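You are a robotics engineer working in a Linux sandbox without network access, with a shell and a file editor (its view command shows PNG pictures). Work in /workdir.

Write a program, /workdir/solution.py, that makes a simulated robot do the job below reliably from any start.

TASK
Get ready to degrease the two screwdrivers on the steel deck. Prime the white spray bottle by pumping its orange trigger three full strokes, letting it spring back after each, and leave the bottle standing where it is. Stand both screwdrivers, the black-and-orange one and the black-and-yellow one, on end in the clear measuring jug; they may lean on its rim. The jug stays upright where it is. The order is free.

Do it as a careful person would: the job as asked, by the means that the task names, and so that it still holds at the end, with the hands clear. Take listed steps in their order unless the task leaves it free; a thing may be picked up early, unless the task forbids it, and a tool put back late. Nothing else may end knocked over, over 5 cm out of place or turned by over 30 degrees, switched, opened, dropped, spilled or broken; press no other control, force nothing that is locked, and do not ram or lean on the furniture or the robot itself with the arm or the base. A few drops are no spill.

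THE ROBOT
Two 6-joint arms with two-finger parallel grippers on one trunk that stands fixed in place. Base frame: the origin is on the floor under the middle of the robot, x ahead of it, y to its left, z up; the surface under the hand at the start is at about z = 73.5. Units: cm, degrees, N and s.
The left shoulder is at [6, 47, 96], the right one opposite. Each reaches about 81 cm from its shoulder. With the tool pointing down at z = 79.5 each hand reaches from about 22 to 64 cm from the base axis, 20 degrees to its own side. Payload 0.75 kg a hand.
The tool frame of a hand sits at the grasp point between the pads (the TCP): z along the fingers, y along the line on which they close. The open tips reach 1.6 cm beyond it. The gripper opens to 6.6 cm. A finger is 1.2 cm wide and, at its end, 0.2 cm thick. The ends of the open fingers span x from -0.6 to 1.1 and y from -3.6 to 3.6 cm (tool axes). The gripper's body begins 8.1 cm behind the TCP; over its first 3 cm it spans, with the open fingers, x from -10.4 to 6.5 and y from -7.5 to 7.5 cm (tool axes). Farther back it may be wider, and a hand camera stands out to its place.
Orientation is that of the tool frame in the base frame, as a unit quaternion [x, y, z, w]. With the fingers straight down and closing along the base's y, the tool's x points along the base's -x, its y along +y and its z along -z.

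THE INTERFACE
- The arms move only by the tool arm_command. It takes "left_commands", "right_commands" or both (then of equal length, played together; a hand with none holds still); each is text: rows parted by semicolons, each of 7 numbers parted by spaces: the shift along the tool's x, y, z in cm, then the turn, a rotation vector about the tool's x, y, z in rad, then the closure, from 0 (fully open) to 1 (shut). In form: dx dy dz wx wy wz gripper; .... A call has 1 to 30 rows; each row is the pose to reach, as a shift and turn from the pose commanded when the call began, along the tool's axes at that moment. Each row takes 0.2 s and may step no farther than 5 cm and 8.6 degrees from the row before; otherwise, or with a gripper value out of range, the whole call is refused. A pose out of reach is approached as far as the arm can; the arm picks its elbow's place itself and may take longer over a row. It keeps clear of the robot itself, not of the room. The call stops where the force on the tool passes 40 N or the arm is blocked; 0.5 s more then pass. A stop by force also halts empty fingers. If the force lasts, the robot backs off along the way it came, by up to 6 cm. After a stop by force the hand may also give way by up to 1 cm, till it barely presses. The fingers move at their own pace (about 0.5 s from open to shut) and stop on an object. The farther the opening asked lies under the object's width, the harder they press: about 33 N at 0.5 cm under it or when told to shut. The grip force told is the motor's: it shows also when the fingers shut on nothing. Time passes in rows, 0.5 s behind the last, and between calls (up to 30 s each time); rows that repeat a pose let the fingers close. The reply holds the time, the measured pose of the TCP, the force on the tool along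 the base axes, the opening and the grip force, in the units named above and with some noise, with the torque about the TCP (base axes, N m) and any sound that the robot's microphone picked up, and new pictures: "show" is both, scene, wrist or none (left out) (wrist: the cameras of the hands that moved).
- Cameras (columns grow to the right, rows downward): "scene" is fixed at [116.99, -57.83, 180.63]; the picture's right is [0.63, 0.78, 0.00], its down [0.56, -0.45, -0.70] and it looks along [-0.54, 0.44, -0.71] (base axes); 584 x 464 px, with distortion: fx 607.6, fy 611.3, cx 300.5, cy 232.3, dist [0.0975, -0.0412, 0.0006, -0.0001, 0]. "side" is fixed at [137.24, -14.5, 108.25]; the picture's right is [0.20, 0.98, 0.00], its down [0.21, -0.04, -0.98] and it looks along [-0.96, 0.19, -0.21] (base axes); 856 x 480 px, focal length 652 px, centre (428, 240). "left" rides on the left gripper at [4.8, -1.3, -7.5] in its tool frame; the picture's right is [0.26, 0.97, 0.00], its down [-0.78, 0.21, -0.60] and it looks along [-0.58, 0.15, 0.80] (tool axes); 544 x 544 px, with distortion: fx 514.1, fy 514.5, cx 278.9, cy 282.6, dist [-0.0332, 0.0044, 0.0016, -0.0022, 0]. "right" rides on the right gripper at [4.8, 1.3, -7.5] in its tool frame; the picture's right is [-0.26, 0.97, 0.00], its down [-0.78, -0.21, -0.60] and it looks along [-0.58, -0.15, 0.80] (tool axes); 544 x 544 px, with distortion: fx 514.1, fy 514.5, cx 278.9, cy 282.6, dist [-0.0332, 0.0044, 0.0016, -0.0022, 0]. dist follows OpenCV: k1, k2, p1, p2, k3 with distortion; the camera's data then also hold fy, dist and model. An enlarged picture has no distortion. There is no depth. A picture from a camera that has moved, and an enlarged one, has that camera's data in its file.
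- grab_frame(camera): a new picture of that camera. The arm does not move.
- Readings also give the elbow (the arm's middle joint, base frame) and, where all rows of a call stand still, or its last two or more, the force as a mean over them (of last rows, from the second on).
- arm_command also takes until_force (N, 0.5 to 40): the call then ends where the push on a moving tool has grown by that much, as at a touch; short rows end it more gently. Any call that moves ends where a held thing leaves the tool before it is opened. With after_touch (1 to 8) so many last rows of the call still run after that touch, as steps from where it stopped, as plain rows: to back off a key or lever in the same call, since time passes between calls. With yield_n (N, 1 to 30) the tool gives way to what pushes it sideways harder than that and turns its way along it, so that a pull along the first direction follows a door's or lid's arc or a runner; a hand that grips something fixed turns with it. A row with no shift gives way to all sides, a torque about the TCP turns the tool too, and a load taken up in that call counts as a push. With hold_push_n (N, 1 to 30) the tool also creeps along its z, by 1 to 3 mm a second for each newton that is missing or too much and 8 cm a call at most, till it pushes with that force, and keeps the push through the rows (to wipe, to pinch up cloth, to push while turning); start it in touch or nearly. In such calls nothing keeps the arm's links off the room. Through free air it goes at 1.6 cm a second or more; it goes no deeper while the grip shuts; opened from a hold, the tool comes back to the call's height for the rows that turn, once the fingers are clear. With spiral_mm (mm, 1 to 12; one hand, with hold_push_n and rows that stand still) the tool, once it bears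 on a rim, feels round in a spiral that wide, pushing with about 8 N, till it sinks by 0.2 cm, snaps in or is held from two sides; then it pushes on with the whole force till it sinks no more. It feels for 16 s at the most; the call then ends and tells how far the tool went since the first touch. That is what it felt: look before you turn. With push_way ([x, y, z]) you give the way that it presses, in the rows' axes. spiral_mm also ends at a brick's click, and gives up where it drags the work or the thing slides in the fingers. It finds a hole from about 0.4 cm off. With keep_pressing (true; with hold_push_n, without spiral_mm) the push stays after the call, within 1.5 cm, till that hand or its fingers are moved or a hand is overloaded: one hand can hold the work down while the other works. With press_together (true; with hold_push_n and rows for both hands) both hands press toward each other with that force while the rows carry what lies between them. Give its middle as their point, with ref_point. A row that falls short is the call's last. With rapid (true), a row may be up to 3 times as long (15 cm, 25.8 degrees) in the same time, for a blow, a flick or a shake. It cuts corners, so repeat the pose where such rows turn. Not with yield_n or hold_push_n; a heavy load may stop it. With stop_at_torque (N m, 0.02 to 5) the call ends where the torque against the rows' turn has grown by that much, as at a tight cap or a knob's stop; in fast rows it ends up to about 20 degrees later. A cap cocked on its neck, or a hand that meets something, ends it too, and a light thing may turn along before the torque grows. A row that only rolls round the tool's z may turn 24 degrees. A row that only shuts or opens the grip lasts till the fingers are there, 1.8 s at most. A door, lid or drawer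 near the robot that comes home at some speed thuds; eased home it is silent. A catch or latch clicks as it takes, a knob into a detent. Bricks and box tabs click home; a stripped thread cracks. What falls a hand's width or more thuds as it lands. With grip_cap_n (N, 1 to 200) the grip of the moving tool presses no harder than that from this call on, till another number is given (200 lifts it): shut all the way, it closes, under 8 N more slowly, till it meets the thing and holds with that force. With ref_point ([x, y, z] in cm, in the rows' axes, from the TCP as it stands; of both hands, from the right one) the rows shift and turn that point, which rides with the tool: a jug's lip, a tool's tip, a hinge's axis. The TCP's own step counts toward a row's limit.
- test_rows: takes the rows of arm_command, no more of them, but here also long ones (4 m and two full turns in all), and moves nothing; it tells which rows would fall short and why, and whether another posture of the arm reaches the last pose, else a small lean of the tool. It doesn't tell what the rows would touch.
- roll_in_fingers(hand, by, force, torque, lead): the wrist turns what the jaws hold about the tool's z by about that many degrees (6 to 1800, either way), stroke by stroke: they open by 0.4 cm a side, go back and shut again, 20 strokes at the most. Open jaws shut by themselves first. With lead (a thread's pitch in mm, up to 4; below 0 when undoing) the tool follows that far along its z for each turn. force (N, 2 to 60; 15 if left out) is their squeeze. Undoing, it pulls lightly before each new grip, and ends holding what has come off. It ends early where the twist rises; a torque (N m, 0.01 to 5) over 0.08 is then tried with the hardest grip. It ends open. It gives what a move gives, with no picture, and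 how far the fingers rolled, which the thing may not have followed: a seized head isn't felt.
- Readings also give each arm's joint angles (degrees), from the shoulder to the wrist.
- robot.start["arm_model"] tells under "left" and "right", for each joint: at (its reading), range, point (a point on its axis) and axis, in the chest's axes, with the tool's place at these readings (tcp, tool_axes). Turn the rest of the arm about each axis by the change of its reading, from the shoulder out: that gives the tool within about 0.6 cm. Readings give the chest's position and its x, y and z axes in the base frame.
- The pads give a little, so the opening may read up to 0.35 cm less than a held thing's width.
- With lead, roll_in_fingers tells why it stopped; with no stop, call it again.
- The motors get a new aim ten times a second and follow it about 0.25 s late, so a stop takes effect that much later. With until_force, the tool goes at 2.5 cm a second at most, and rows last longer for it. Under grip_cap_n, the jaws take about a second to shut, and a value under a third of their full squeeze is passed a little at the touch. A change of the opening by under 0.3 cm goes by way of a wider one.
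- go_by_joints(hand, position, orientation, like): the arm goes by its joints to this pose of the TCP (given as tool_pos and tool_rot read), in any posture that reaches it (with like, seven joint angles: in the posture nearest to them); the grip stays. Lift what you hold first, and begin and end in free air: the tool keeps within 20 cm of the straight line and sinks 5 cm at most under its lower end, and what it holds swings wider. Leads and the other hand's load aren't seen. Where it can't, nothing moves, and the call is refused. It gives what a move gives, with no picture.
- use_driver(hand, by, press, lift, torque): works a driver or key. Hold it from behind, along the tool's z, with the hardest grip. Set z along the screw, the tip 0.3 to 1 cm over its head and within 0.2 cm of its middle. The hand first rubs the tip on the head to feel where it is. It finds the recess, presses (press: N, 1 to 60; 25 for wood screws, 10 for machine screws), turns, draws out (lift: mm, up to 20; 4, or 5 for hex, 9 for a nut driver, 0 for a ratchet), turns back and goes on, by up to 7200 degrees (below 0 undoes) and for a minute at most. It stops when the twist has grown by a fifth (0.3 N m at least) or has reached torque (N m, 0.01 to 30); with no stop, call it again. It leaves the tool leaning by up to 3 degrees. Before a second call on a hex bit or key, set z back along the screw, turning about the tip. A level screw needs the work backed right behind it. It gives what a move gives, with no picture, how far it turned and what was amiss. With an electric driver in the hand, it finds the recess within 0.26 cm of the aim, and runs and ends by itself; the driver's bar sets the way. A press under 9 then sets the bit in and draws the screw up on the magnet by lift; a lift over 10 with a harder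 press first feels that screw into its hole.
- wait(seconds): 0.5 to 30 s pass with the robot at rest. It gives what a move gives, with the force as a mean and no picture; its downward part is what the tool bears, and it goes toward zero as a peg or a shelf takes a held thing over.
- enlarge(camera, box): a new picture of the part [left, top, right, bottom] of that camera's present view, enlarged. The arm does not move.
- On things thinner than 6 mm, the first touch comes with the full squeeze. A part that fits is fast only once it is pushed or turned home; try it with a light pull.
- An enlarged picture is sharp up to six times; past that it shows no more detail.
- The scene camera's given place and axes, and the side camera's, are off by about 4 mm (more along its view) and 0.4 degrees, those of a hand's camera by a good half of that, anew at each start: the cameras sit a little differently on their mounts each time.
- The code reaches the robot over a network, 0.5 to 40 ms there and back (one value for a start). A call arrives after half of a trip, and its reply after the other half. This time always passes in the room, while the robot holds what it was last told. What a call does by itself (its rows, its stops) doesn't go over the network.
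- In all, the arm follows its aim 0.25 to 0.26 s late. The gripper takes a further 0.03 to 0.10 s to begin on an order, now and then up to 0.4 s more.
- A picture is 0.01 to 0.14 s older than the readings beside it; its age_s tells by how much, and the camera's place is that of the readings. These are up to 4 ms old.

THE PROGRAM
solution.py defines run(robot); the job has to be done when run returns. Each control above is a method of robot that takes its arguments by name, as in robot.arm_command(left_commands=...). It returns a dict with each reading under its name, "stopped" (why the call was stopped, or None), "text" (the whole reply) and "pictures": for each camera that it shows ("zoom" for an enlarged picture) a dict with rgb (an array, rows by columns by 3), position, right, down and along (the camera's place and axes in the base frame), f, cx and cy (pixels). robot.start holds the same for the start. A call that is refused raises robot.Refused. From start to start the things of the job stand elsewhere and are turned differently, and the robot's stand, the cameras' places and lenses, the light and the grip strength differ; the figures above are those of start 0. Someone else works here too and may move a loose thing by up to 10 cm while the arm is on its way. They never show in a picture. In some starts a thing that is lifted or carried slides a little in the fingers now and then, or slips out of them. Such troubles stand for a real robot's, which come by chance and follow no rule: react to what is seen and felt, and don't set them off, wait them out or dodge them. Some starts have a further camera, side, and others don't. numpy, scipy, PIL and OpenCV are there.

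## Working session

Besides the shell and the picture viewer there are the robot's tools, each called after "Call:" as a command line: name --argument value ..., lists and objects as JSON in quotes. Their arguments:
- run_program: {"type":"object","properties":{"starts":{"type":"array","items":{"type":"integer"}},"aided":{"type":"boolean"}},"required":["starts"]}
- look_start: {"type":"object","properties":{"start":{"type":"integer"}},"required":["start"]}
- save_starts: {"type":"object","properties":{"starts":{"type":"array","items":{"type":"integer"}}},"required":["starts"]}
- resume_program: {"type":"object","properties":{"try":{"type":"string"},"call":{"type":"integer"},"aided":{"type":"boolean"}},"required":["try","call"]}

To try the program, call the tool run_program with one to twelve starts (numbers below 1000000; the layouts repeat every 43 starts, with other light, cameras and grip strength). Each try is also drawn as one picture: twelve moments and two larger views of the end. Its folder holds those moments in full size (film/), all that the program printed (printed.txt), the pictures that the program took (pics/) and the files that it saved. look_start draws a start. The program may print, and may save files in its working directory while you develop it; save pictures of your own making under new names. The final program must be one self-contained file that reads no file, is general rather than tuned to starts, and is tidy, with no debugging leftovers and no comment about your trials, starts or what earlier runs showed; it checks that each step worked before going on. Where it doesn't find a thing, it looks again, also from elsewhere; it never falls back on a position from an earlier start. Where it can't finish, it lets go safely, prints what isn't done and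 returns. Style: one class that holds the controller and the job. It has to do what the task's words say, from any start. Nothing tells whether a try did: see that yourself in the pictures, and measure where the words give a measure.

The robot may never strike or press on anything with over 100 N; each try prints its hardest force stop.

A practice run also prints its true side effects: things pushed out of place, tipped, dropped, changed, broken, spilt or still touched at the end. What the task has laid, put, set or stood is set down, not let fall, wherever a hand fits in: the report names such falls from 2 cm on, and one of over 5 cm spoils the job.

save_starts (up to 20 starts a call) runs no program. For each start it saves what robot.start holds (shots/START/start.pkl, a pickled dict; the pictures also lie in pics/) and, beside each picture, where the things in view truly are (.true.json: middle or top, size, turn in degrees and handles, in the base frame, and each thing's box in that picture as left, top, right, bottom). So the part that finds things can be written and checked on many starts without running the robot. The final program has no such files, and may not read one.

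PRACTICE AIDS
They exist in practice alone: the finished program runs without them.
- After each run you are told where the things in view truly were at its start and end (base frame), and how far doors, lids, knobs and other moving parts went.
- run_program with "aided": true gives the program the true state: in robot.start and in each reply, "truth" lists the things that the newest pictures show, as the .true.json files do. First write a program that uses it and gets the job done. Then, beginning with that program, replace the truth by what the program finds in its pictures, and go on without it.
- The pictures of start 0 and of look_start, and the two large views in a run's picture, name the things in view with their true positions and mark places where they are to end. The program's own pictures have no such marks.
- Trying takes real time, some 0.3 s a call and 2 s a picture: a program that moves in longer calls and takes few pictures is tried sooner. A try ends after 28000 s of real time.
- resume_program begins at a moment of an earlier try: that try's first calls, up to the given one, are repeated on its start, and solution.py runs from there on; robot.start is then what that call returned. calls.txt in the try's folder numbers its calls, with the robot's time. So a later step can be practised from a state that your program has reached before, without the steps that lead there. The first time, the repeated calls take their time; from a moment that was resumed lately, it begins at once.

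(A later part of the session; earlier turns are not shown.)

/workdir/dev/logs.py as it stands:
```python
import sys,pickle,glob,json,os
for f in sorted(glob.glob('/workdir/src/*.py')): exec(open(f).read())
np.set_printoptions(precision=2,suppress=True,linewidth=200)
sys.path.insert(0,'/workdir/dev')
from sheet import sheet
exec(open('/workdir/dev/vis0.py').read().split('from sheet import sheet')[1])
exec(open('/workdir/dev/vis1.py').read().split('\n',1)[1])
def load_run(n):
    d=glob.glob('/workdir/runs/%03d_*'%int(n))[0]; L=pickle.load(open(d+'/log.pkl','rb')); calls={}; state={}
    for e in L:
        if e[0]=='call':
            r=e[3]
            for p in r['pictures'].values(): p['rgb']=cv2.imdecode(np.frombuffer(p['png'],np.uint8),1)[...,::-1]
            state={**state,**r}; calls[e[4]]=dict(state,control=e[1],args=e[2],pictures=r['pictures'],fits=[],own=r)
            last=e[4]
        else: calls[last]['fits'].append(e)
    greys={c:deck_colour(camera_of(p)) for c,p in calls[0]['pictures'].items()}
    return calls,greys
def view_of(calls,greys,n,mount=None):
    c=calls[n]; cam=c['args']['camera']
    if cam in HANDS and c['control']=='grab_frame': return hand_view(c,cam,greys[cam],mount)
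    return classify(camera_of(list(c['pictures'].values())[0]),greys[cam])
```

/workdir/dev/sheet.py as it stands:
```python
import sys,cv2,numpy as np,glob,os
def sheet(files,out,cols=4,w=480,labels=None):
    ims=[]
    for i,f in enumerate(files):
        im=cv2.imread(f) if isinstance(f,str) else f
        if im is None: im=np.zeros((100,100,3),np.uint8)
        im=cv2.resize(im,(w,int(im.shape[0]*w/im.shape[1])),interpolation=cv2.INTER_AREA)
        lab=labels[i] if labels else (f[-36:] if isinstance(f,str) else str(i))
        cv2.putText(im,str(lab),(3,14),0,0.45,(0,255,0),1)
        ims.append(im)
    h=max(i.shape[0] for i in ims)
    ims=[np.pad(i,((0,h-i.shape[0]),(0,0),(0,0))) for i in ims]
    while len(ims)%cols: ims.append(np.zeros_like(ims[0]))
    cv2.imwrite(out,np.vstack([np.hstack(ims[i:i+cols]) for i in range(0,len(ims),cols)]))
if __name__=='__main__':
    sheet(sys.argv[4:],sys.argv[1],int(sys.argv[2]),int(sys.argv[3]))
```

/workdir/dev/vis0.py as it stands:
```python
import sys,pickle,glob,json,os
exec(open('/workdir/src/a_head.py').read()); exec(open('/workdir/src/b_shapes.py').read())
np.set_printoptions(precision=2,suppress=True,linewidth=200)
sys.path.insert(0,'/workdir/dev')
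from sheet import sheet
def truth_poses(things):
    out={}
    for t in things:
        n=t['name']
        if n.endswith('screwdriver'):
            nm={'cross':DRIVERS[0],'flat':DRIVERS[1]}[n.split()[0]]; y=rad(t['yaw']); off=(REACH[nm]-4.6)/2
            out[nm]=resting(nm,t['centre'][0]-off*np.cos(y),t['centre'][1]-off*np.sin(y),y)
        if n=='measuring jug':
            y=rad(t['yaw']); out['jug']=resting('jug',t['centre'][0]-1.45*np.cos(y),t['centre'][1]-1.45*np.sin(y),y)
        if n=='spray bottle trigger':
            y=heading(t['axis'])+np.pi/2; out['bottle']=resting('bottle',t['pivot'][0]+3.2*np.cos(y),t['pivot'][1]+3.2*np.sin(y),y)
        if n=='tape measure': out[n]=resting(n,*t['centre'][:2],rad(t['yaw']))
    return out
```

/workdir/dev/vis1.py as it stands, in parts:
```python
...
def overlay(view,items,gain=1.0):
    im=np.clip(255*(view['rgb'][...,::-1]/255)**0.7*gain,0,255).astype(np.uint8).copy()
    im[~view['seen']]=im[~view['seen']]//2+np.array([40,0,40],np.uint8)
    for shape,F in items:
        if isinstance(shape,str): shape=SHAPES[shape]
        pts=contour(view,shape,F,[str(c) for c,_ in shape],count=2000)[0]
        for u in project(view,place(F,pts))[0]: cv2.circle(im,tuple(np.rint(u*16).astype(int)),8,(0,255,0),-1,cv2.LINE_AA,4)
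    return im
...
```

View /workdir/runs/010_start12/film.png

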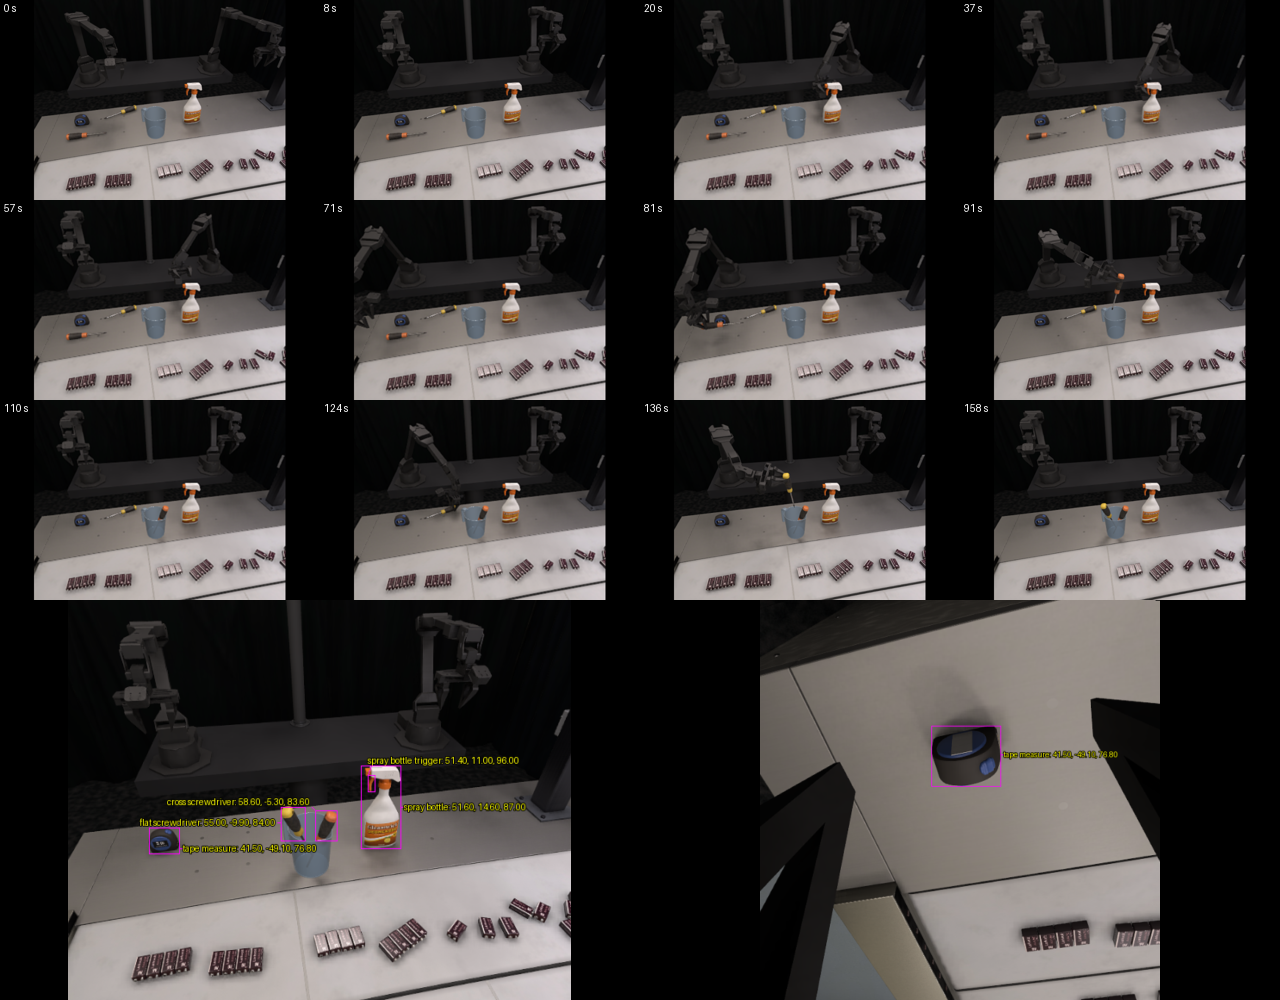

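```bash
cd /workdir && cat > /tmp/a.py <<'E'
exec(open('/workdir/dev/logs.py').read())
C,G=load_run(10); ims=[]; lab=[]
for n in [49,51,56,61,94,64,68,72,97,106,108,112]:
    c=C[n]
    v=view_of(C,G,n,np.array([.06,.1,-.36]))
    it=[(e[1],e[2]['pose']) for e in c['fits'] if e[2] and e[2]['score']>0.5]
    ims.append(overlay(v,it)); lab.append(n)
sheet(ims,'/workdir/v/s1.png',4,420,lab)
E
python /tmp/a.py
```

```text
(no output)
```

View /workdir/v/s1.png

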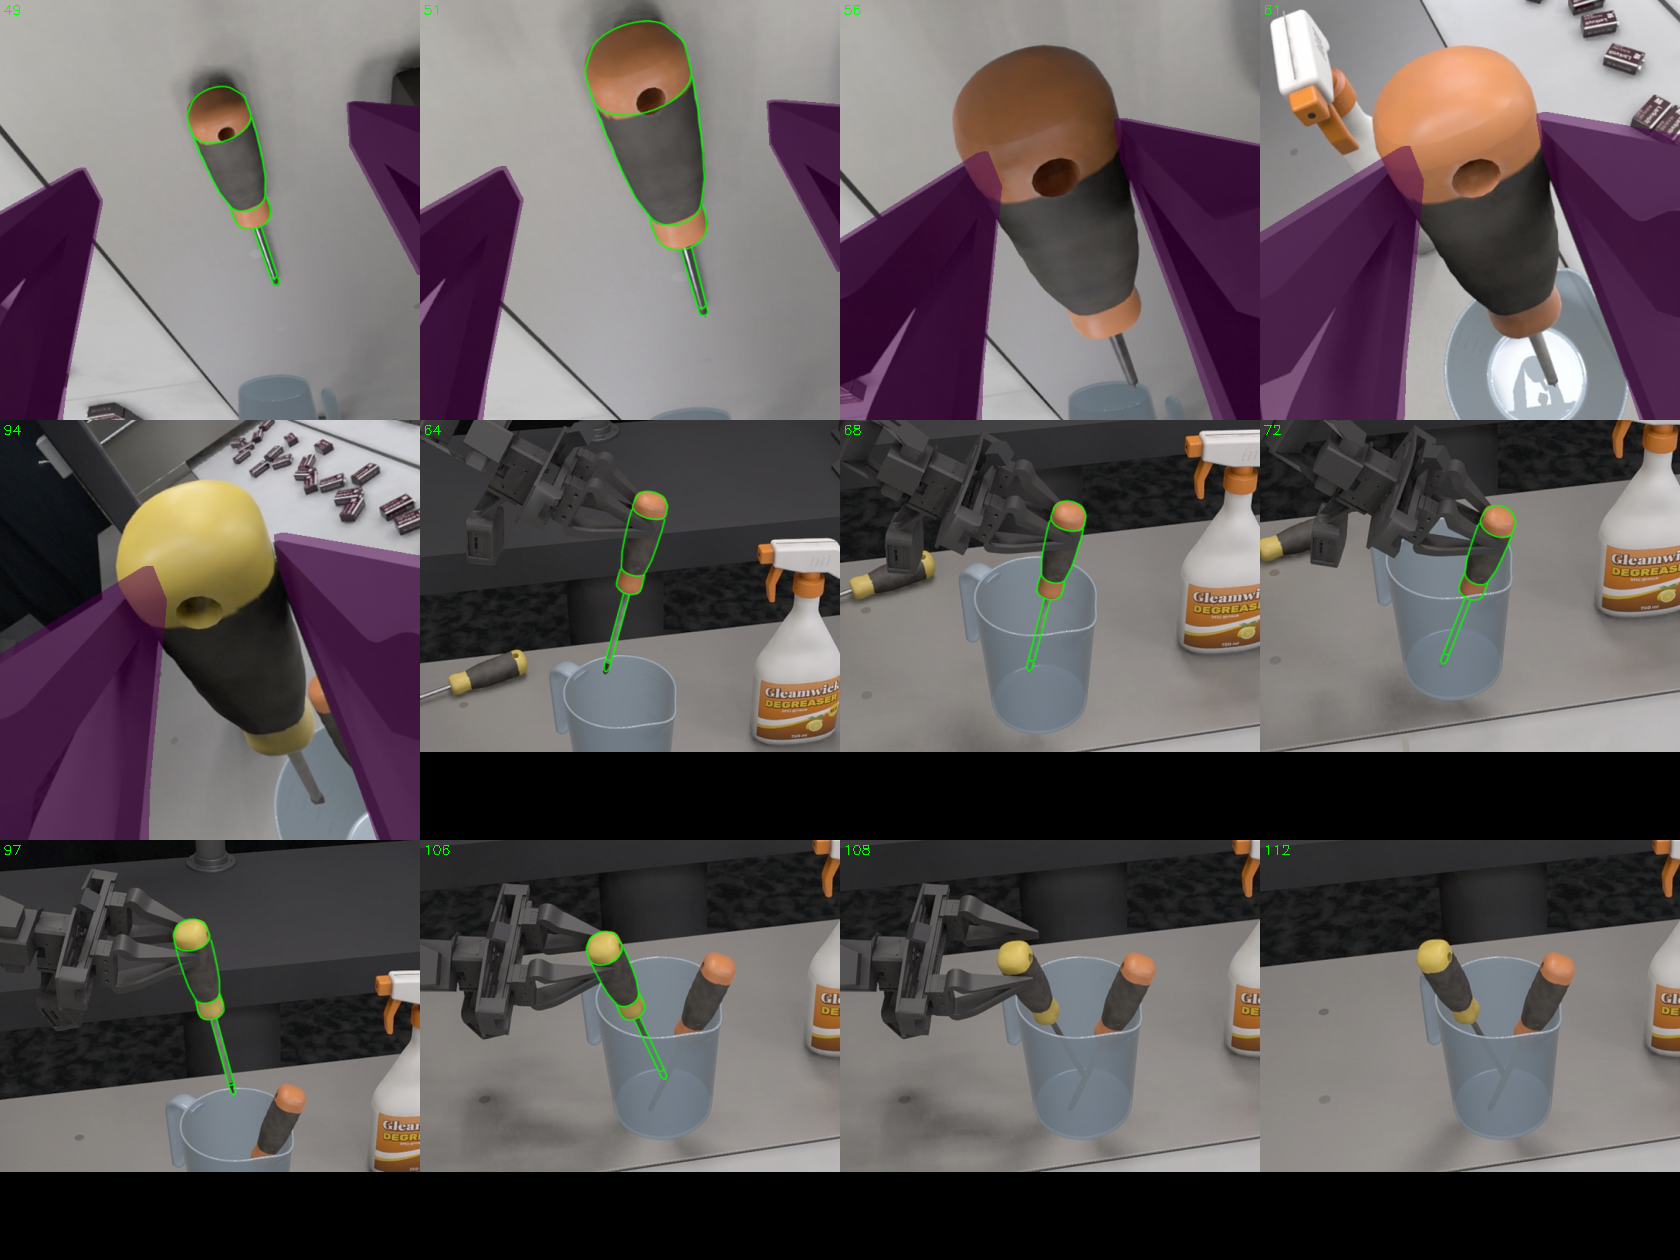

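```bash
cd /workdir && ls -la . src dev runs && cat build.sh && wc -l src/*.py && cat src/a_head.py src/b_shapes.py
```

```text
.:
total 104
drwxr-xr-x  9 agent agent  4096 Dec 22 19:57 .
drwxr-xr-x 22 root  root   4096 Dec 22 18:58 ..
-rwxr-xr-x  1 agent agent   336 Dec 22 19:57 build.sh
drwxr-xr-x  2 agent agent  4096 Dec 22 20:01 dev
drwxr-xr-x  2 agent agent  4096 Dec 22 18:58 pics
drwxr-xr-x 10 agent agent  4096 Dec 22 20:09 runs
drwxr-xr-x 34 agent agent  4096 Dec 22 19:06 shots
-rw-r--r--  1 agent agent 64717 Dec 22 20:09 solution.py
drwxr-xr-x  2 agent agent  4096 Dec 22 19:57 src
drwxr-xr-x  3 agent agent  4096 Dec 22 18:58 start0
drwxr-xr-x  2 agent agent  4096 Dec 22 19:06 v

dev:
total 60
drwxr-xr-x 2 agent agent 4096 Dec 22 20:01 .
drwxr-xr-x 9 agent agent 4096 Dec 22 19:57 ..
-rw-r--r-- 1 agent agent 2555 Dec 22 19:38 bundle.py
-rw-r--r-- 1 agent agent 1368 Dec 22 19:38 fit_finger.py
-rw-r--r-- 1 agent agent 3789 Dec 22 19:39 fit_models.py
-rw-r--r-- 1 agent agent 1190 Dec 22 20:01 logs.py
-rw-r--r-- 1 agent agent 1247 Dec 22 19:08 rect.py
-rw-r--r-- 1 agent agent  832 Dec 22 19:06 sheet.py
-rw-r--r-- 1 agent agent  757 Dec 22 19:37 show_find.py
-rw-r--r-- 1 agent agent 1142 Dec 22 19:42 t_find.py
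-rw-r--r-- 1 agent agent 2068 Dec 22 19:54 t_plan.py
-rw-r--r-- 1 agent agent 3442 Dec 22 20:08 tail.py
-rw-r--r-- 1 agent agent  968 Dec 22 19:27 vis0.py
-rw-r--r-- 1 agent agent 1355 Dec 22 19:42 vis1.py
-rw-r--r-- 1 agent agent 3798 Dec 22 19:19 xbase.py

runs:
total 40
drwxr-xr-x 10 agent agent 4096 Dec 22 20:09 .
drwxr-xr-x  9 agent agent 4096 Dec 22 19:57 ..
drwxr-xr-x  4 agent agent 4096 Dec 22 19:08 003_start12
drwxr-xr-x  4 agent agent 4096 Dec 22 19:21 004_start12
drwxr-xr-x  4 agent agent 4096 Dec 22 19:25 005_start12
drwxr-xr-x  4 agent agent 4096 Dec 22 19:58 006_start12
drwxr-xr-x  4 agent agent 4096 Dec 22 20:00 007_start12
drwxr-xr-x  4 agent agent 4096 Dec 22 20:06 008_start12
drwxr-xr-x  4 agent agent 4096 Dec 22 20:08 009_start12
drwxr-xr-x  4 agent agent 4096 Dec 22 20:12 010_start12

src:
total 80
drwxr-xr-x 2 agent agent  4096 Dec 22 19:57 .
drwxr-xr-x 9 agent agent  4096 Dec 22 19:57 ..
-rw-r--r-- 1 agent agent  2250 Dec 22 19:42 a_head.py
-rw-r--r-- 1 agent agent  5652 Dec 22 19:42 b_shapes.py
-rw-r--r-- 1 agent agent 16869 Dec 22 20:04 c_vision.py
-rw-r--r-- 1 agent agent 11395 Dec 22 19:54 d_arm.py
-rw-r--r-- 1 agent agent 25107 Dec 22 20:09 e_job.py
#!/bin/bash
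# usage: build.sh [extra dev files...]
cd /workdir
python - "$@" <<'P'
import sys,glob
parts=[open(f).read().strip('\n') for f in sorted(glob.glob('src/*.py'))+sys.argv[1:]]
open('solution.py','w').write('\n\n\n'.join(parts)+'\n')
P
python -c "import ast;ast.parse(open('/workdir/solution.py').read())" && wc -l solution.py
   79 src/a_head.py
  101 src/b_shapes.py
  304 src/c_vision.py
  209 src/d_arm.py
  475 src/e_job.py
 1168 total
"""Prime the spray bottle and stand both screwdrivers in the measuring jug.

Lengths are in cm and angles in radians. A pose is a 4 x 4 matrix in the base frame.
"""
import itertools

import cv2
import numpy as np
from scipy.ndimage import map_coordinates
from scipy.spatial import ConvexHull, cKDTree
from scipy.spatial.transform import Rotation

DECK = 73.5
X, Y, Z = np.eye(3)
rad = np.radians


# ---------------------------------------------------------------- poses

def pose(position=(0, 0, 0), turn=(0, 0, 0)):
    """A pose from a position and a rotation vector."""
    result = np.eye(4)
    result[:3, :3] = cv2.Rodrigues(np.asarray(turn, float))[0]
    result[:3, 3] = position
    return result


def turned(axis, angles):
    """Turns about an axis, one pose for each angle."""
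    angles = np.asarray(angles, float)
    result = np.tile(np.eye(4), angles.shape + (1, 1))
    result[..., :3, :3] = Rotation.from_rotvec(np.outer(angles, axis)).as_matrix().reshape(angles.shape + (3, 3))
    return result


def shifted(frame, shift):
    """The pose moved along the base axes."""
    result = frame.copy()
    result[..., :3, 3] += shift
    return result


def place(frame, points):
    """Points given in a pose's own axes, in the base frame. With many poses, one set for each."""
    origin = frame[:3, 3] if frame.ndim == 2 else frame[..., None, :3, 3]
    return np.asarray(points, float) @ np.swapaxes(frame[..., :3, :3], -1, -2) + origin


def inverse(frame):
    result = np.eye(4)
    result[:3, :3] = frame[:3, :3].T
    result[:3, 3] = -frame[:3, :3].T @ frame[:3, 3]
    return result


def turn_of(frame):
    return Rotation.from_matrix(frame[:3, :3]).as_rotvec()


def between(first, second, shares):
    """Poses on the straight way from one pose to another."""
    step = inverse(first) @ second
    return np.array([first @ pose(share * step[:3, 3], share * turn_of(step)) for share in shares])


def heading(vector):
    return np.arctan2(vector[1], vector[0])


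def wrap(angle):
    return (angle + np.pi) % (2 * np.pi) - np.pi


def gap(first, second):
    """The distance and the angle between two poses."""
    step = inverse(first) @ second
    return np.linalg.norm(step[:3, 3]), np.linalg.norm(turn_of(step))


# ---------------------------------------------------------------- shapes
# A shape is a list of convex parts, each a colour and its corner points. A colour of None only hides.

def lathe(profile, along=Z, squash=1.0, sides=32):
    """Rings of (station, radius) about an axis."""
    angle = np.arange(sides) * 2 * np.pi / sides
    ring = np.outer(np.cos(angle), np.roll(along, 1)) + squash * np.outer(np.sin(angle), np.roll(along, 2))
    return np.vstack([station * along + radius * ring for station, radius in profile])


def slab(outline, half):
    """An outline in x and z, drawn out to both sides in y."""
    return np.array([(x, y, z) for x, z in outline for y in (-half, half)], float)


def driver_shape(colour, reach):
    """The origin is the middle of the handle and x points to the tip, which lies at reach."""
    return [(colour, lathe([(-4.6, 0.55), (-4.3, 1.22), (-3.8, 1.57), (-2.95, 1.64)], X, 0.96)),
            ('dark', lathe([(-2.95, 1.64), (-1.5, 1.68), (0.4, 1.62), (1.9, 1.52), (3.4, 1.23)], X, 0.96)),
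            (colour, lathe([(3.4, 1.23), (4.9, 1.29), (5.4, 1.25), (5.8, 0.75)], X, 0.96)),
            ('steel', lathe([(5.8, 0.29), (reach - 1.6, 0.29)], X, sides=12)),
            ('dark', lathe([(reach - 1.6, 0.29), (reach - 0.4, 0.29), (reach, 0.1)], X, sides=12))]


def bottle_shape(pull=0.0):
    """The origin is the middle of the foot and x points from the nozzle to the back of the head."""
    swing = pose((-3.2, 0, 24.8), -pull * Y) @ pose((3.2, 0, -24.8))
    return [('label', lathe([(0, 5.1), (0.8, 5.5), (9.7, 5.5)], squash=0.53)),
            ('white', np.vstack([lathe([(9.7, 5.5), (11.5, 5.2)], squash=0.53), lathe([(18.2, 1.45)])])),
            ('white', lathe([(18.2, 1.4), (21.0, 1.35)])),
            ('orange', lathe([(21.0, 1.63), (22.8, 1.63)])),
            ('orange', lathe([(22.8, 1.08), (23.8, 1.08)])),
            ('orange', place(swing, slab([(-4.67, 22.27), (-4.0, 22.27), (-3.9, 20.27), (-4.37, 20.27)], 0.63))),
            ('orange', place(swing, slab([(-4.67, 22.27), (-4.0, 22.27), (-3.2, 24.5), (-4.02, 24.7)], 0.63))),
            ('orange', slab([(-5.75, 25.3), (-4.5, 25.3), (-4.5, 26.8), (-5.75, 26.8)], 0.73)),
            ('white', slab([(-4.4, 24.9), (-1.1, 24.0), (1.7, 23.9), (3.5, 25.0), (3.1, 26.2), (2.3, 26.9),
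                            (-4.2, 27.0)], 1.2)),
            ('white', slab([(1.7, 23.9), (3.3, 22.7), (3.9, 23.5), (3.5, 25.0)], 1.2))]


def finger_shape(opening):
    """The fingers in the tool frame: their tapered ends, then their roots."""
    tip = [(x, y, 1.59) for x in (0.83, -0.16) for y in (0, 0.15)]
    middle = [(x, y, -2.64) for x in (1.63, -1.64) for y in (0.39, 2.16)]
    root = [(x, y, z) for x in (2.7, -2.7) for y in (0.55, 2.7) for z in (-4.8, -6.0)]
    return [(colour, (np.array(points) + opening / 2 * Y) * (1, side, 1))
            for colour, points in (('dark', tip + middle), (None, middle + root)) for side in (1, -1)]


REACH = {'orange screwdriver': 15.8, 'yellow screwdriver': 16.8}
DRIVERS = tuple(REACH)
JUG_HEIGHT, JUG_RIM, JUG_FOOT, JUG_FLOOR = 14.5, 5.95, 4.8, 0.4
JUG_YAWS = rad(np.arange(0, 360, 5))
STROKE = rad(20)
SHAPES = {
    'bottle': bottle_shape(),
    # The origin is the middle of the foot and x points to the handle.
    'jug': [('pale blue', lathe([(0, JUG_FOOT), (JUG_HEIGHT, JUG_RIM)], sides=48)),
            ('pale blue', slab([(-7.2, 14.5), (-5.0, 14.5), (-5.0, 11.0)], 0.5)),
            ('pale blue', slab([(5.8, 13.6), (9.0, 13.6), (9.9, 12.6), (5.8, 12.6)], 0.95)),
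            ('pale blue', slab([(9.0, 12.6), (10.0, 12.6), (10.0, 3.4), (9.0, 3.4)], 0.95))],
    'orange screwdriver': driver_shape('orange', REACH['orange screwdriver']),
    'yellow screwdriver': driver_shape('yellow', REACH['yellow screwdriver']),
    'tape measure': [('dark', slab([(-3.5, 0), (3.5, 0), (3.5, 3.4), (2.4, 5.8), (0, 6.7), (-2.4, 5.8),
                                    (-3.5, 3.4)], 1.6))]}


def resting(name, x, y, yaw):
    """The pose of a thing that rests on the deck. A screwdriver lies with its tip a little down."""
    frame = pose((x, y, DECK), (0, 0, yaw))
    return frame @ pose((0, 0, 1.52), (0, rad(2.5), 0)) if name in DRIVERS else frame


def standing(name, jug, tip, side, short=0.0):
    """The pose of a screwdriver with its tip at an offset from the jug's middle, leaning toward the rim at the
    heading side, short of it by so much. It is the upright pose turned the shortest way."""
    top = (JUG_RIM - 1.85 - short) * np.array([np.cos(side), np.sin(side), 0]) + JUG_HEIGHT * Z
    foot = np.append(tip, JUG_FLOOR)
    swing = np.cross(Z, (top - foot) / np.linalg.norm(top - foot))
    swing *= np.arcsin(np.linalg.norm(swing)) / max(np.linalg.norm(swing), 1e-9)
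    return pose(jug[:3, 3] + foot, swing) @ pose(REACH[name] * Z, np.pi / 2 * Y)


def skin(shape):
    """Points about a centimetre apart all over a shape."""
    cloud = []
    for _, points in shape:
        for corners in points[ConvexHull(points).simplices]:
            count = int(np.linalg.norm(corners - np.roll(corners, 1, 0), axis=1).max() / 0.7) + 1
            cloud.append(np.array([(i, j, count - i - j) for i in range(count + 1)
                                   for j in range(count + 1 - i)]) @ corners / count)
    cloud = np.vstack(cloud)
    return cloud[np.unique(np.rint(cloud / 0.7), axis=0, return_index=True)[1]]


SKINS = {name: skin(shape) for name, shape in SHAPES.items() if name != 'jug'}
SKINS['jug'] = lathe([(z, np.interp(z, (0, JUG_HEIGHT), (JUG_FOOT, JUG_RIM)))
                      for z in np.linspace(0, JUG_HEIGHT, 16)], sides=40)
JUG_TRIM = skin(SHAPES['jug'][1:])
```

```bash
cd /workdir && cat src/c_vision.py
```

```text
# ---------------------------------------------------------------- pictures

KEY = {'orange screwdriver': 'orange', 'yellow screwdriver': 'yellow', 'jug': 'pale blue', 'bottle': 'orange',
       'tape measure': 'dark'}
ANCHOR = {'orange screwdriver': 4.5 * X, 'yellow screwdriver': 4.5 * X, 'jug': 7 * Z, 'bottle': 21.9 * Z,
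          'tape measure': 3.3 * Z}
WARM = ('orange', 'yellow')


def ramp(value, zero, one):
    return np.clip((value - zero) / (one - zero), 0, 1)


def camera_of(picture):
    """A pinhole view: the camera's pose, its lens and the picture without distortion."""
    frame = pose(picture['position'])
    frame[:3, :3] = Rotation.from_matrix(np.array([picture[k] for k in ('right', 'down', 'along')]).T).as_matrix()
    lens = np.array([[picture['f'], 0, picture['cx']], [0, picture.get('fy', picture['f']), picture['cy']], Z])
    rgb = np.ascontiguousarray(picture['rgb'], np.float32)
    seen = np.ones(rgb.shape[:2], np.float32)
    if picture.get('dist') is not None:
        rgb, seen = (cv2.undistort(image, lens, np.asarray(picture['dist'], float)) for image in (rgb, seen))
    return {'pose': frame, 'lens': lens, 'rgb': rgb, 'seen': seen > 0.99}


def project(view, points):
    """Pixels and depths of points."""
    local = (np.asarray(points, float) - view['pose'][:3, 3]) @ view['pose'][:3, :3]
    return (local @ view['lens'].T)[..., :2] / np.maximum(local[..., 2:], 0.2), local[..., 2]


def pick(image, pixels, outside=0):
    """The image's values at the nearest pixels."""
    column, row = np.moveaxis(np.rint(np.clip(pixels, -1, 1e5)).astype(np.int32), -1, 0)
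    height, width = image.shape[:2]
    inside = (column >= 0) & (column < width) & (row >= 0) & (row < height)
    return np.where(inside, image[row.clip(0, height - 1), column.clip(0, width - 1)], outside)


def deck_colour(view):
    """The colour in which this camera shows the bare deck."""
    pixels, depth = project(view, np.stack(np.broadcast_arrays(*np.ogrid[30:66, -55:75], DECK), -1).reshape(-1, 3))
    pixels = pixels[(depth > 5) & (pick(view['seen'], pixels) > 0)]
    colours = np.stack([pick(view['rgb'][..., k], pixels) for k in range(3)], -1)
    if len(colours) < 50:
        colours = view['rgb'].reshape(-1, 3)
    light = colours.mean(1)
    bright = light > 0.6 * np.percentile(light, 75)
    return np.median(colours[bright] / light[bright, None], 0) * np.median(light[bright])


def classify(view, grey):
    """Adds a map for each colour to the view, and the smooth images in which edges are sought."""
    red, green, blue = np.moveaxis(cv2.GaussianBlur(view['rgb'], (0, 0), 0.8) / grey.astype(np.float32), -1, 0)
    light = (red + green + blue) / 3
    warmth = (red - blue) / (red + blue + 0.1)
    hue = (red - green) / np.maximum(red - blue, 1e-3)
    vivid = ramp(warmth, 0.18, 0.3) * ramp(light, 0.08, 0.16)
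    deep_blue = ramp(warmth, -0.22, -0.3) * ramp(light, 0.1, 0.2)
    view['maps'] = {
        'orange': vivid * ramp(hue, 0.38, 0.48) * ramp(hue, 0.95, 0.85),
        'yellow': vivid * ramp(hue, 0.44, 0.34),
        'pale blue': ramp(warmth, -0.05, -0.1) * ramp(warmth, -0.3, -0.24) * ramp(light, 0.3, 0.5),
        'deep blue': deep_blue,
        'dark': np.maximum(ramp(light, 0.7, 0.5) * (1 - vivid), deep_blue),
        'white': ramp(light, 1.1, 1.4) * ramp(np.abs(warmth), 0.2, 0.1)}
    view['edges'] = {'warm': red - blue, 'light': 0.5 * np.log(light + 0.15)}
    return view


def draw(view, shape, frame):
    """Which part shows at each pixel (-1 for none), and each part's outline as indices of its points."""
    parts = np.full(view['seen'].shape, -1, np.int16)
    placed = [place(frame, points) for _, points in shape]
    outlines = {}
    for k in np.argsort([-np.linalg.norm(points.mean(0) - view['pose'][:3, 3]) for points in placed]):
        pixels, depth = project(view, placed[k])
        front = np.flatnonzero(depth > 0.5)
        if len(front) >= 3:
            hull = front[cv2.convexHull(pixels[front].astype(np.float32), returnPoints=False).ravel()]
            cv2.fillConvexPoly(parts, np.rint(pixels[hull] * 8).astype(np.int32), int(k), shift=3)
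            if len(front) == len(depth):
                outlines[k] = hull
    return parts, outlines


def contour(view, shape, frame, colours, count=260):
    """Points on the visible borders of these colours: (point, outward normal, inner colour, outer colour)."""
    parts, outlines = draw(view, shape, frame)
    names = np.array([str(colour) for colour, _ in shape] + ['ground'])
    found = [np.zeros((0, 3))], [np.zeros((0, 2))], [names[:0]], [names[:0]]
    for k, hull in outlines.items():
        if names[k] not in colours:
            continue
        corners = shape[k][1][np.append(hull, hull[0])]
        pixels = project(view, place(frame, corners))[0]
        sides = np.diff(pixels, axis=0)
        run = np.append(0, np.cumsum(np.linalg.norm(sides, axis=1)))
        at = np.arange(0.7, run[-1], max(2.0, run[-1] / 600))
        side = np.searchsorted(run, at) - 1
        share = ((at - run[side]) / (run[side + 1] - run[side]))[:, None]
        points = corners[side] * (1 - share) + corners[side + 1] * share
        spots = project(view, place(frame, points))[0]
        normals = sides[side] @ [[0, -1], [1, 0]] / (run[side + 1] - run[side])[:, None]
        outer = names[pick(parts, spots + 2.5 * normals, -1)]
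        keep = (pick(parts, spots - 1.2 * normals, -1) == k) & (outer != names[k]) & (outer != 'None')
        for reach in (-4, 0, 4):
            keep &= pick(view['seen'], spots + reach * normals) > 0
        for store, values in zip(found, (points, normals, np.full(len(at), names[k]), outer)):
            store.append(values[keep])
    found = [np.concatenate(store) for store in found]
    return [values[::max(1, len(values) // count)] for values in found]


def edge_offsets(view, spots, normals, inner, outer, reach, by_region):
    """How far along each normal the picture's edge lies, and whether there is one."""
    steps = np.arange(-reach, reach + 1)
    lines = spots[:, None] + steps[:, None] * normals[:, None]
    offsets, sure = np.zeros(len(spots)), np.zeros(len(spots), bool)
    for inside, outside in set(zip(inner, outer)):
        chosen = (inner == inside) & (outer == outside)
        if by_region:
            if inside not in view['maps']:
                continue
            profile = (pick(view['maps'][inside], lines[chosen]) - 0.5) * pick(view['seen'], lines[chosen])
            total = np.cumsum(profile, 1)
            best = total.argmax(1)
            offsets[chosen] = steps[best] + 0.5
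            sure[chosen] = (total.max(1) > 0.5) & (total.max(1) - total[:, -1] > 0.5)
            continue
        if inside in WARM or outside in WARM or inside == 'pale blue':
            image, sign = view['edges']['warm'], 1 if inside in WARM else -1
        else:
            image, sign = view['edges']['light'], 1 if inside == 'white' else -1
        profile = sign * map_coordinates(image, lines[chosen][..., ::-1].transpose(2, 0, 1), order=1, mode='nearest')
        fall = profile[:, :-2] - profile[:, 2:]
        best = (fall * np.exp(-0.5 * (steps[1:-1] / reach) ** 2))[:, 1:-1].argmax(1) + 1
        before, peak, after = (fall[np.arange(len(best)), best + k] for k in (-1, 0, 1))
        offsets[chosen] = steps[best + 1] + np.clip((after - before) / (2 * (2 * peak - before - after) + 1e-9), -1, 1)
        sure[chosen] = (peak > 0.035) & (peak >= np.maximum(before, after))
    return offsets, sure


def fit(view, shape, build, spread, colours, first):
    """Fits the pose build(numbers) to the picture's edges. The numbers are expected within spread of zero.

    Edges are first sought up to so many pixels away. Gives the numbers and the share of the outline on an edge.
    """
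    spread = np.asarray(spread, float)
    numbers, share = np.zeros(len(spread)), 0.0
    for reach in [int(np.clip(k * first, 7, 45)) for k in (1, 0.7, 0.45, 0.25)] + [6, 5, 4, 4]:
        points, normals, inner, outer = contour(view, shape, build(numbers), colours)
        if len(points) < 10:
            return numbers, 0.0
        spots = project(view, place(build(numbers), points))[0]
        offsets, sure = edge_offsets(view, spots, normals, inner, outer, reach, reach > 6)
        slopes = np.stack([((project(view, place(build(numbers + 1e-3 * nudge), points))[0] - spots) * normals).sum(1)
                           for nudge in np.diag(spread)], 1) * 1e3
        step, noise = np.zeros(len(spread)), max(1.2, reach / 4)
        for _ in range(5):
            weights = sure / (1 + ((offsets - slopes @ step) / noise) ** 2) / (2.5 * noise) ** 2
            step = np.linalg.solve(slopes.T @ (weights[:, None] * slopes) + np.eye(len(spread)),
                                   slopes.T @ (weights * offsets) - numbers / spread)
        numbers = numbers + step * spread
        share = float(np.mean(sure & (np.abs(offsets - slopes @ step) < 3)))
    return numbers, share


def agreement(view, shape, frame, key):
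    """How well the picture shows the shape's key colour at this pose (1 at best), and the share of it in view."""
    parts = draw(view, shape, frame)[0]
    keyed, dark, label = (np.isin(parts, [k for k, (colour, _) in enumerate(shape) if colour == wanted])
                          for wanted in (key, 'dark', 'label'))
    own = keyed & view['seen']
    if own.sum() < 12:
        return 0.0, 0.0
    width = 2 * max(2, int(0.12 * np.sqrt(own.sum()))) + 1
    around = (cv2.dilate(own.astype(np.uint8), np.ones((width, width))) > 0) & ~keyed & ~label & view['seen']
    score = view['maps'][key][own].mean() - 0.7 * view['maps'][key][around].sum() / max(around.sum(), 1)
    if (dark & view['seen']).any():
        score = min(score, view['maps']['dark'][dark & view['seen']].mean() + 0.2)
    if key == 'dark':
        score *= ramp(view['maps']['deep blue'][own].mean(), 0.005, 0.03)
    points = np.vstack([(corners + corners.mean(0)) / 2 for colour, corners in shape if colour == key])
    pixels, depth = project(view, place(frame, points))
    return float(score), float(np.mean((depth > 1) & (pick(view['seen'], pixels) > 0)))


def match(view, name, build, spread, search, shape=None):
    """Fits a thing within search (cm) of build(0). A sighting holds its pose, the numbers, a score and the share
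    of it that is in view."""
    shape, key = shape or SHAPES[name], KEY[name]
    depth = project(view, place(build(np.zeros(len(spread))), ANCHOR[name]))[1]
    colours = (key, 'dark', 'steel') if name in DRIVERS else (key,)
    numbers, share = fit(view, shape, build, spread, colours, search * view['lens'][0, 0] / max(depth, 1))
    fill, shown = agreement(view, shape, build(numbers), key)
    return {'pose': build(numbers), 'numbers': numbers, 'score': min((fill + share) / 2, fill + 0.15), 'shown': shown}


def track(view, name, frame, shift, turn, shape=None):
    """Fits a thing that lies within about shift and turn of a pose."""
    anchor = place(frame, ANCHOR[name])
    return match(view, name, lambda numbers: pose(anchor + numbers[:3], numbers[3:]) @ pose(-anchor) @ frame,
                 [shift] * 3 + [turn] * 3, 1.5 * shift, shape)


def probes(name):
    """Points of a thing with the colour that they show from any side, and a weight."""
    key = KEY[name]
    if name in DRIVERS:
        return ([((x, 0, 0), key, 1.0) for x in (-4.0, 3.9, 5.0)] + [((x, 0, 0), 'dark', 0.4) for x in (-2, 0, 2)]
                + [((x, 0, 0), key, -0.5) for x in (-6.5, -1.5, 1.5, 7.5)]
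                + [((x, 0, 0), 'dark', 0.1) for x in (8, 10, 12, 14)]
                + [((x, y, 0), key, -0.2) for x in (-4, 4.5) for y in (-3, 3)])
    if name == 'jug':
        return [(point, key, 1.0) for point in lathe([(0.6, 4.2), (7, 4.8), (13.9, 5.4)], sides=12)]
    if name == 'bottle':
        return ([((x, 0, z), key, 1.0) for x, z in ((-5.2, 26), (-4.1, 20.8), (-4.2, 22.2), (-1, 21.9), (1, 21.9))]
                + [((x, 0, z), key, -0.7) for x, z in ((-1.5, 26), (2.5, 25.5), (0, 18), (0, 15), (-6.5, 21), (4, 20))]
                + [((x, 0, z), 'white', 0.2) for x, z in ((-2, 26.5), (1.5, 26.5), (0, 15), (-2, 12.5), (2, 12.5))])
    return ([((x, y, z), key, 1.0) for x, z in ((-3, 0.6), (3, 0.6), (0, 6), (-2.5, 4.5), (2.5, 4.5)) for y in (-1, 1)]
            + [((x, y, z), key, -0.3) for x, y, z in lathe([(0, 6.5), (7.5, 5)], sides=6)])


def probe_scores(view, probe_list, frames):
    """For each pose, how well the probes match."""
    points, colours, weights = zip(*probe_list)
    pixels, depth = project(view, place(frames, points))
    known = (depth > 1) * pick(view['seen'], pixels)
    return sum(weight * known[:, k] * pick(view['maps'][colour], pixels[:, k])
               for k, (colour, weight) in enumerate(zip(colours, weights))) / sum(w for w in weights if w > 0)


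def candidates(view, name, centre, reach, count=3):
    """The best distinct resting states (x, y, yaw) within reach (in x and y) of centre."""
    step = 0.7 if name == 'tape measure' else 0.5
    grid = np.stack(np.meshgrid(*(np.arange(c - r, c + r + step, step) for c, r in zip(centre, reach))), -1)
    grid = grid.reshape(-1, 2)
    height = place(resting(name, 0, 0, 0), ANCHOR[name])[2]
    pixels, depth = project(view, np.column_stack([grid, np.full(len(grid), height)]))
    seeds = view['maps'][KEY[name]] * view['seen']
    if name == 'tape measure':
        width = int(7 * view['lens'][0, 0] / max(np.median(depth), 25)) + 1
        seeds = seeds * cv2.dilate(view['maps']['deep blue'], np.ones((width, width)))
    grid = grid[(depth > 1) & (pick(seeds, pixels) > 0.4)]
    if not len(grid):
        return []
    grid = grid[::1 + len(grid) // 3000]
    yaws = rad({'jug': [0], 'tape measure': range(0, 180, 15), 'bottle': range(0, 360, 10)}.get(name, range(0, 360, 6)))
    frames = np.repeat([resting(name, 0, 0, yaw) for yaw in yaws], len(grid), 0)
    frames[:, :2, 3] = np.tile(grid, (len(yaws), 1)) - (frames[:, :3, :3] @ ANCHOR[name])[:, :2]
    scores = probe_scores(view, probes(name), frames)
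    states = np.column_stack([frames[:, :2, 3], np.repeat(yaws, len(grid))])
    found = []
    while len(found) < count and scores.max() > 0.3:
        best = states[scores.argmax()]
        alike = (np.linalg.norm(states[:, :2] - best[:2], axis=1) < 3) & (np.abs(wrap(states[:, 2] - best[2])) < 0.8)
        top = states[alike & (scores > scores.max() - 0.02)]
        found.append(np.append(top[:, :2].mean(0), best[2] + wrap(top[:, 2] - best[2]).mean()))
        scores[alike] = 0
    return found


def seek(view, name, frames, hiding=()):
    """Fits a screwdriver that is off the deck, from the likeliest of these poses, whose height is about right."""
    frames = np.array(frames)
    scores = probe_scores(view, probes(name), frames)
    near = frames[scores > scores.max() - 0.02]
    first = near[np.linalg.norm(near[:, :3, 3] - np.median(near[:, :3, 3], 0), axis=1).argmin()]
    return match(view, name, lambda numbers: pose(first[:3, 3] + numbers[:3], numbers[3:]) @ pose(-first[:3, 3]) @ first,
                 [1.5, 1.5, 0.5] + [rad(4)] * 3, 1.0, SHAPES[name] + list(hiding))


def handle_evidence(view, frame):
    """For each of JUG_YAWS, how much of the jug's handle shows there (or is missing) beside its body."""
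    body = cv2.dilate((draw(view, SHAPES['jug'][:1], frame)[0] >= 0).astype(np.uint8), np.ones((3, 3))) > 0
    points = [(7, 0, 13.1), (8.3, 0, 13.1)] + [(9.5, 0, z) for z in np.arange(4.0, 13)]
    pixels, depth = project(view, place(frame @ turned(Z, JUG_YAWS - heading(frame[:3, 0])), points))
    evidence = (view['maps']['pale blue'] - 0.25 * (1 - view['maps']['dark'])) * (view['seen'] & ~body)
    return (pick(evidence, pixels) * (depth > 1)).sum(1)


def sight(view, name, centre=(49, -8), reach=(25, 62)):
    """The best sighting of a resting thing in one view, or None. It also holds the state (x, y, yaw).

    A hand's camera may be higher or lower and tilted about the tool; the sighting's pose takes that in.
    """
    best, pivot = None, view.get('pivot')
    for state in candidates(view, name, centre, reach, 1 if name == 'jug' else 3):
        def build(numbers, state=state):
            frame = resting(name, *(state + numbers[:3]))
            if pivot is None:
                return frame
            return pose(pivot + numbers[3] * Z, np.append(numbers[4:], 0)) @ pose(-pivot) @ frame

        spread = [2, 2, 1e-6 if name == 'jug' else 0.2] + ([] if pivot is None else [1.0, rad(3), rad(3)])
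        found = match(view, name, build, spread, 1.2, SHAPES['jug'][:1] if name == 'jug' else None)
        if best is None or found['score'] > best['score']:
            best = dict(found, state=state + found['numbers'][:3])
    if best and name == 'jug':
        best['handle'] = handle_evidence(view, best['pose'])
    return best
```

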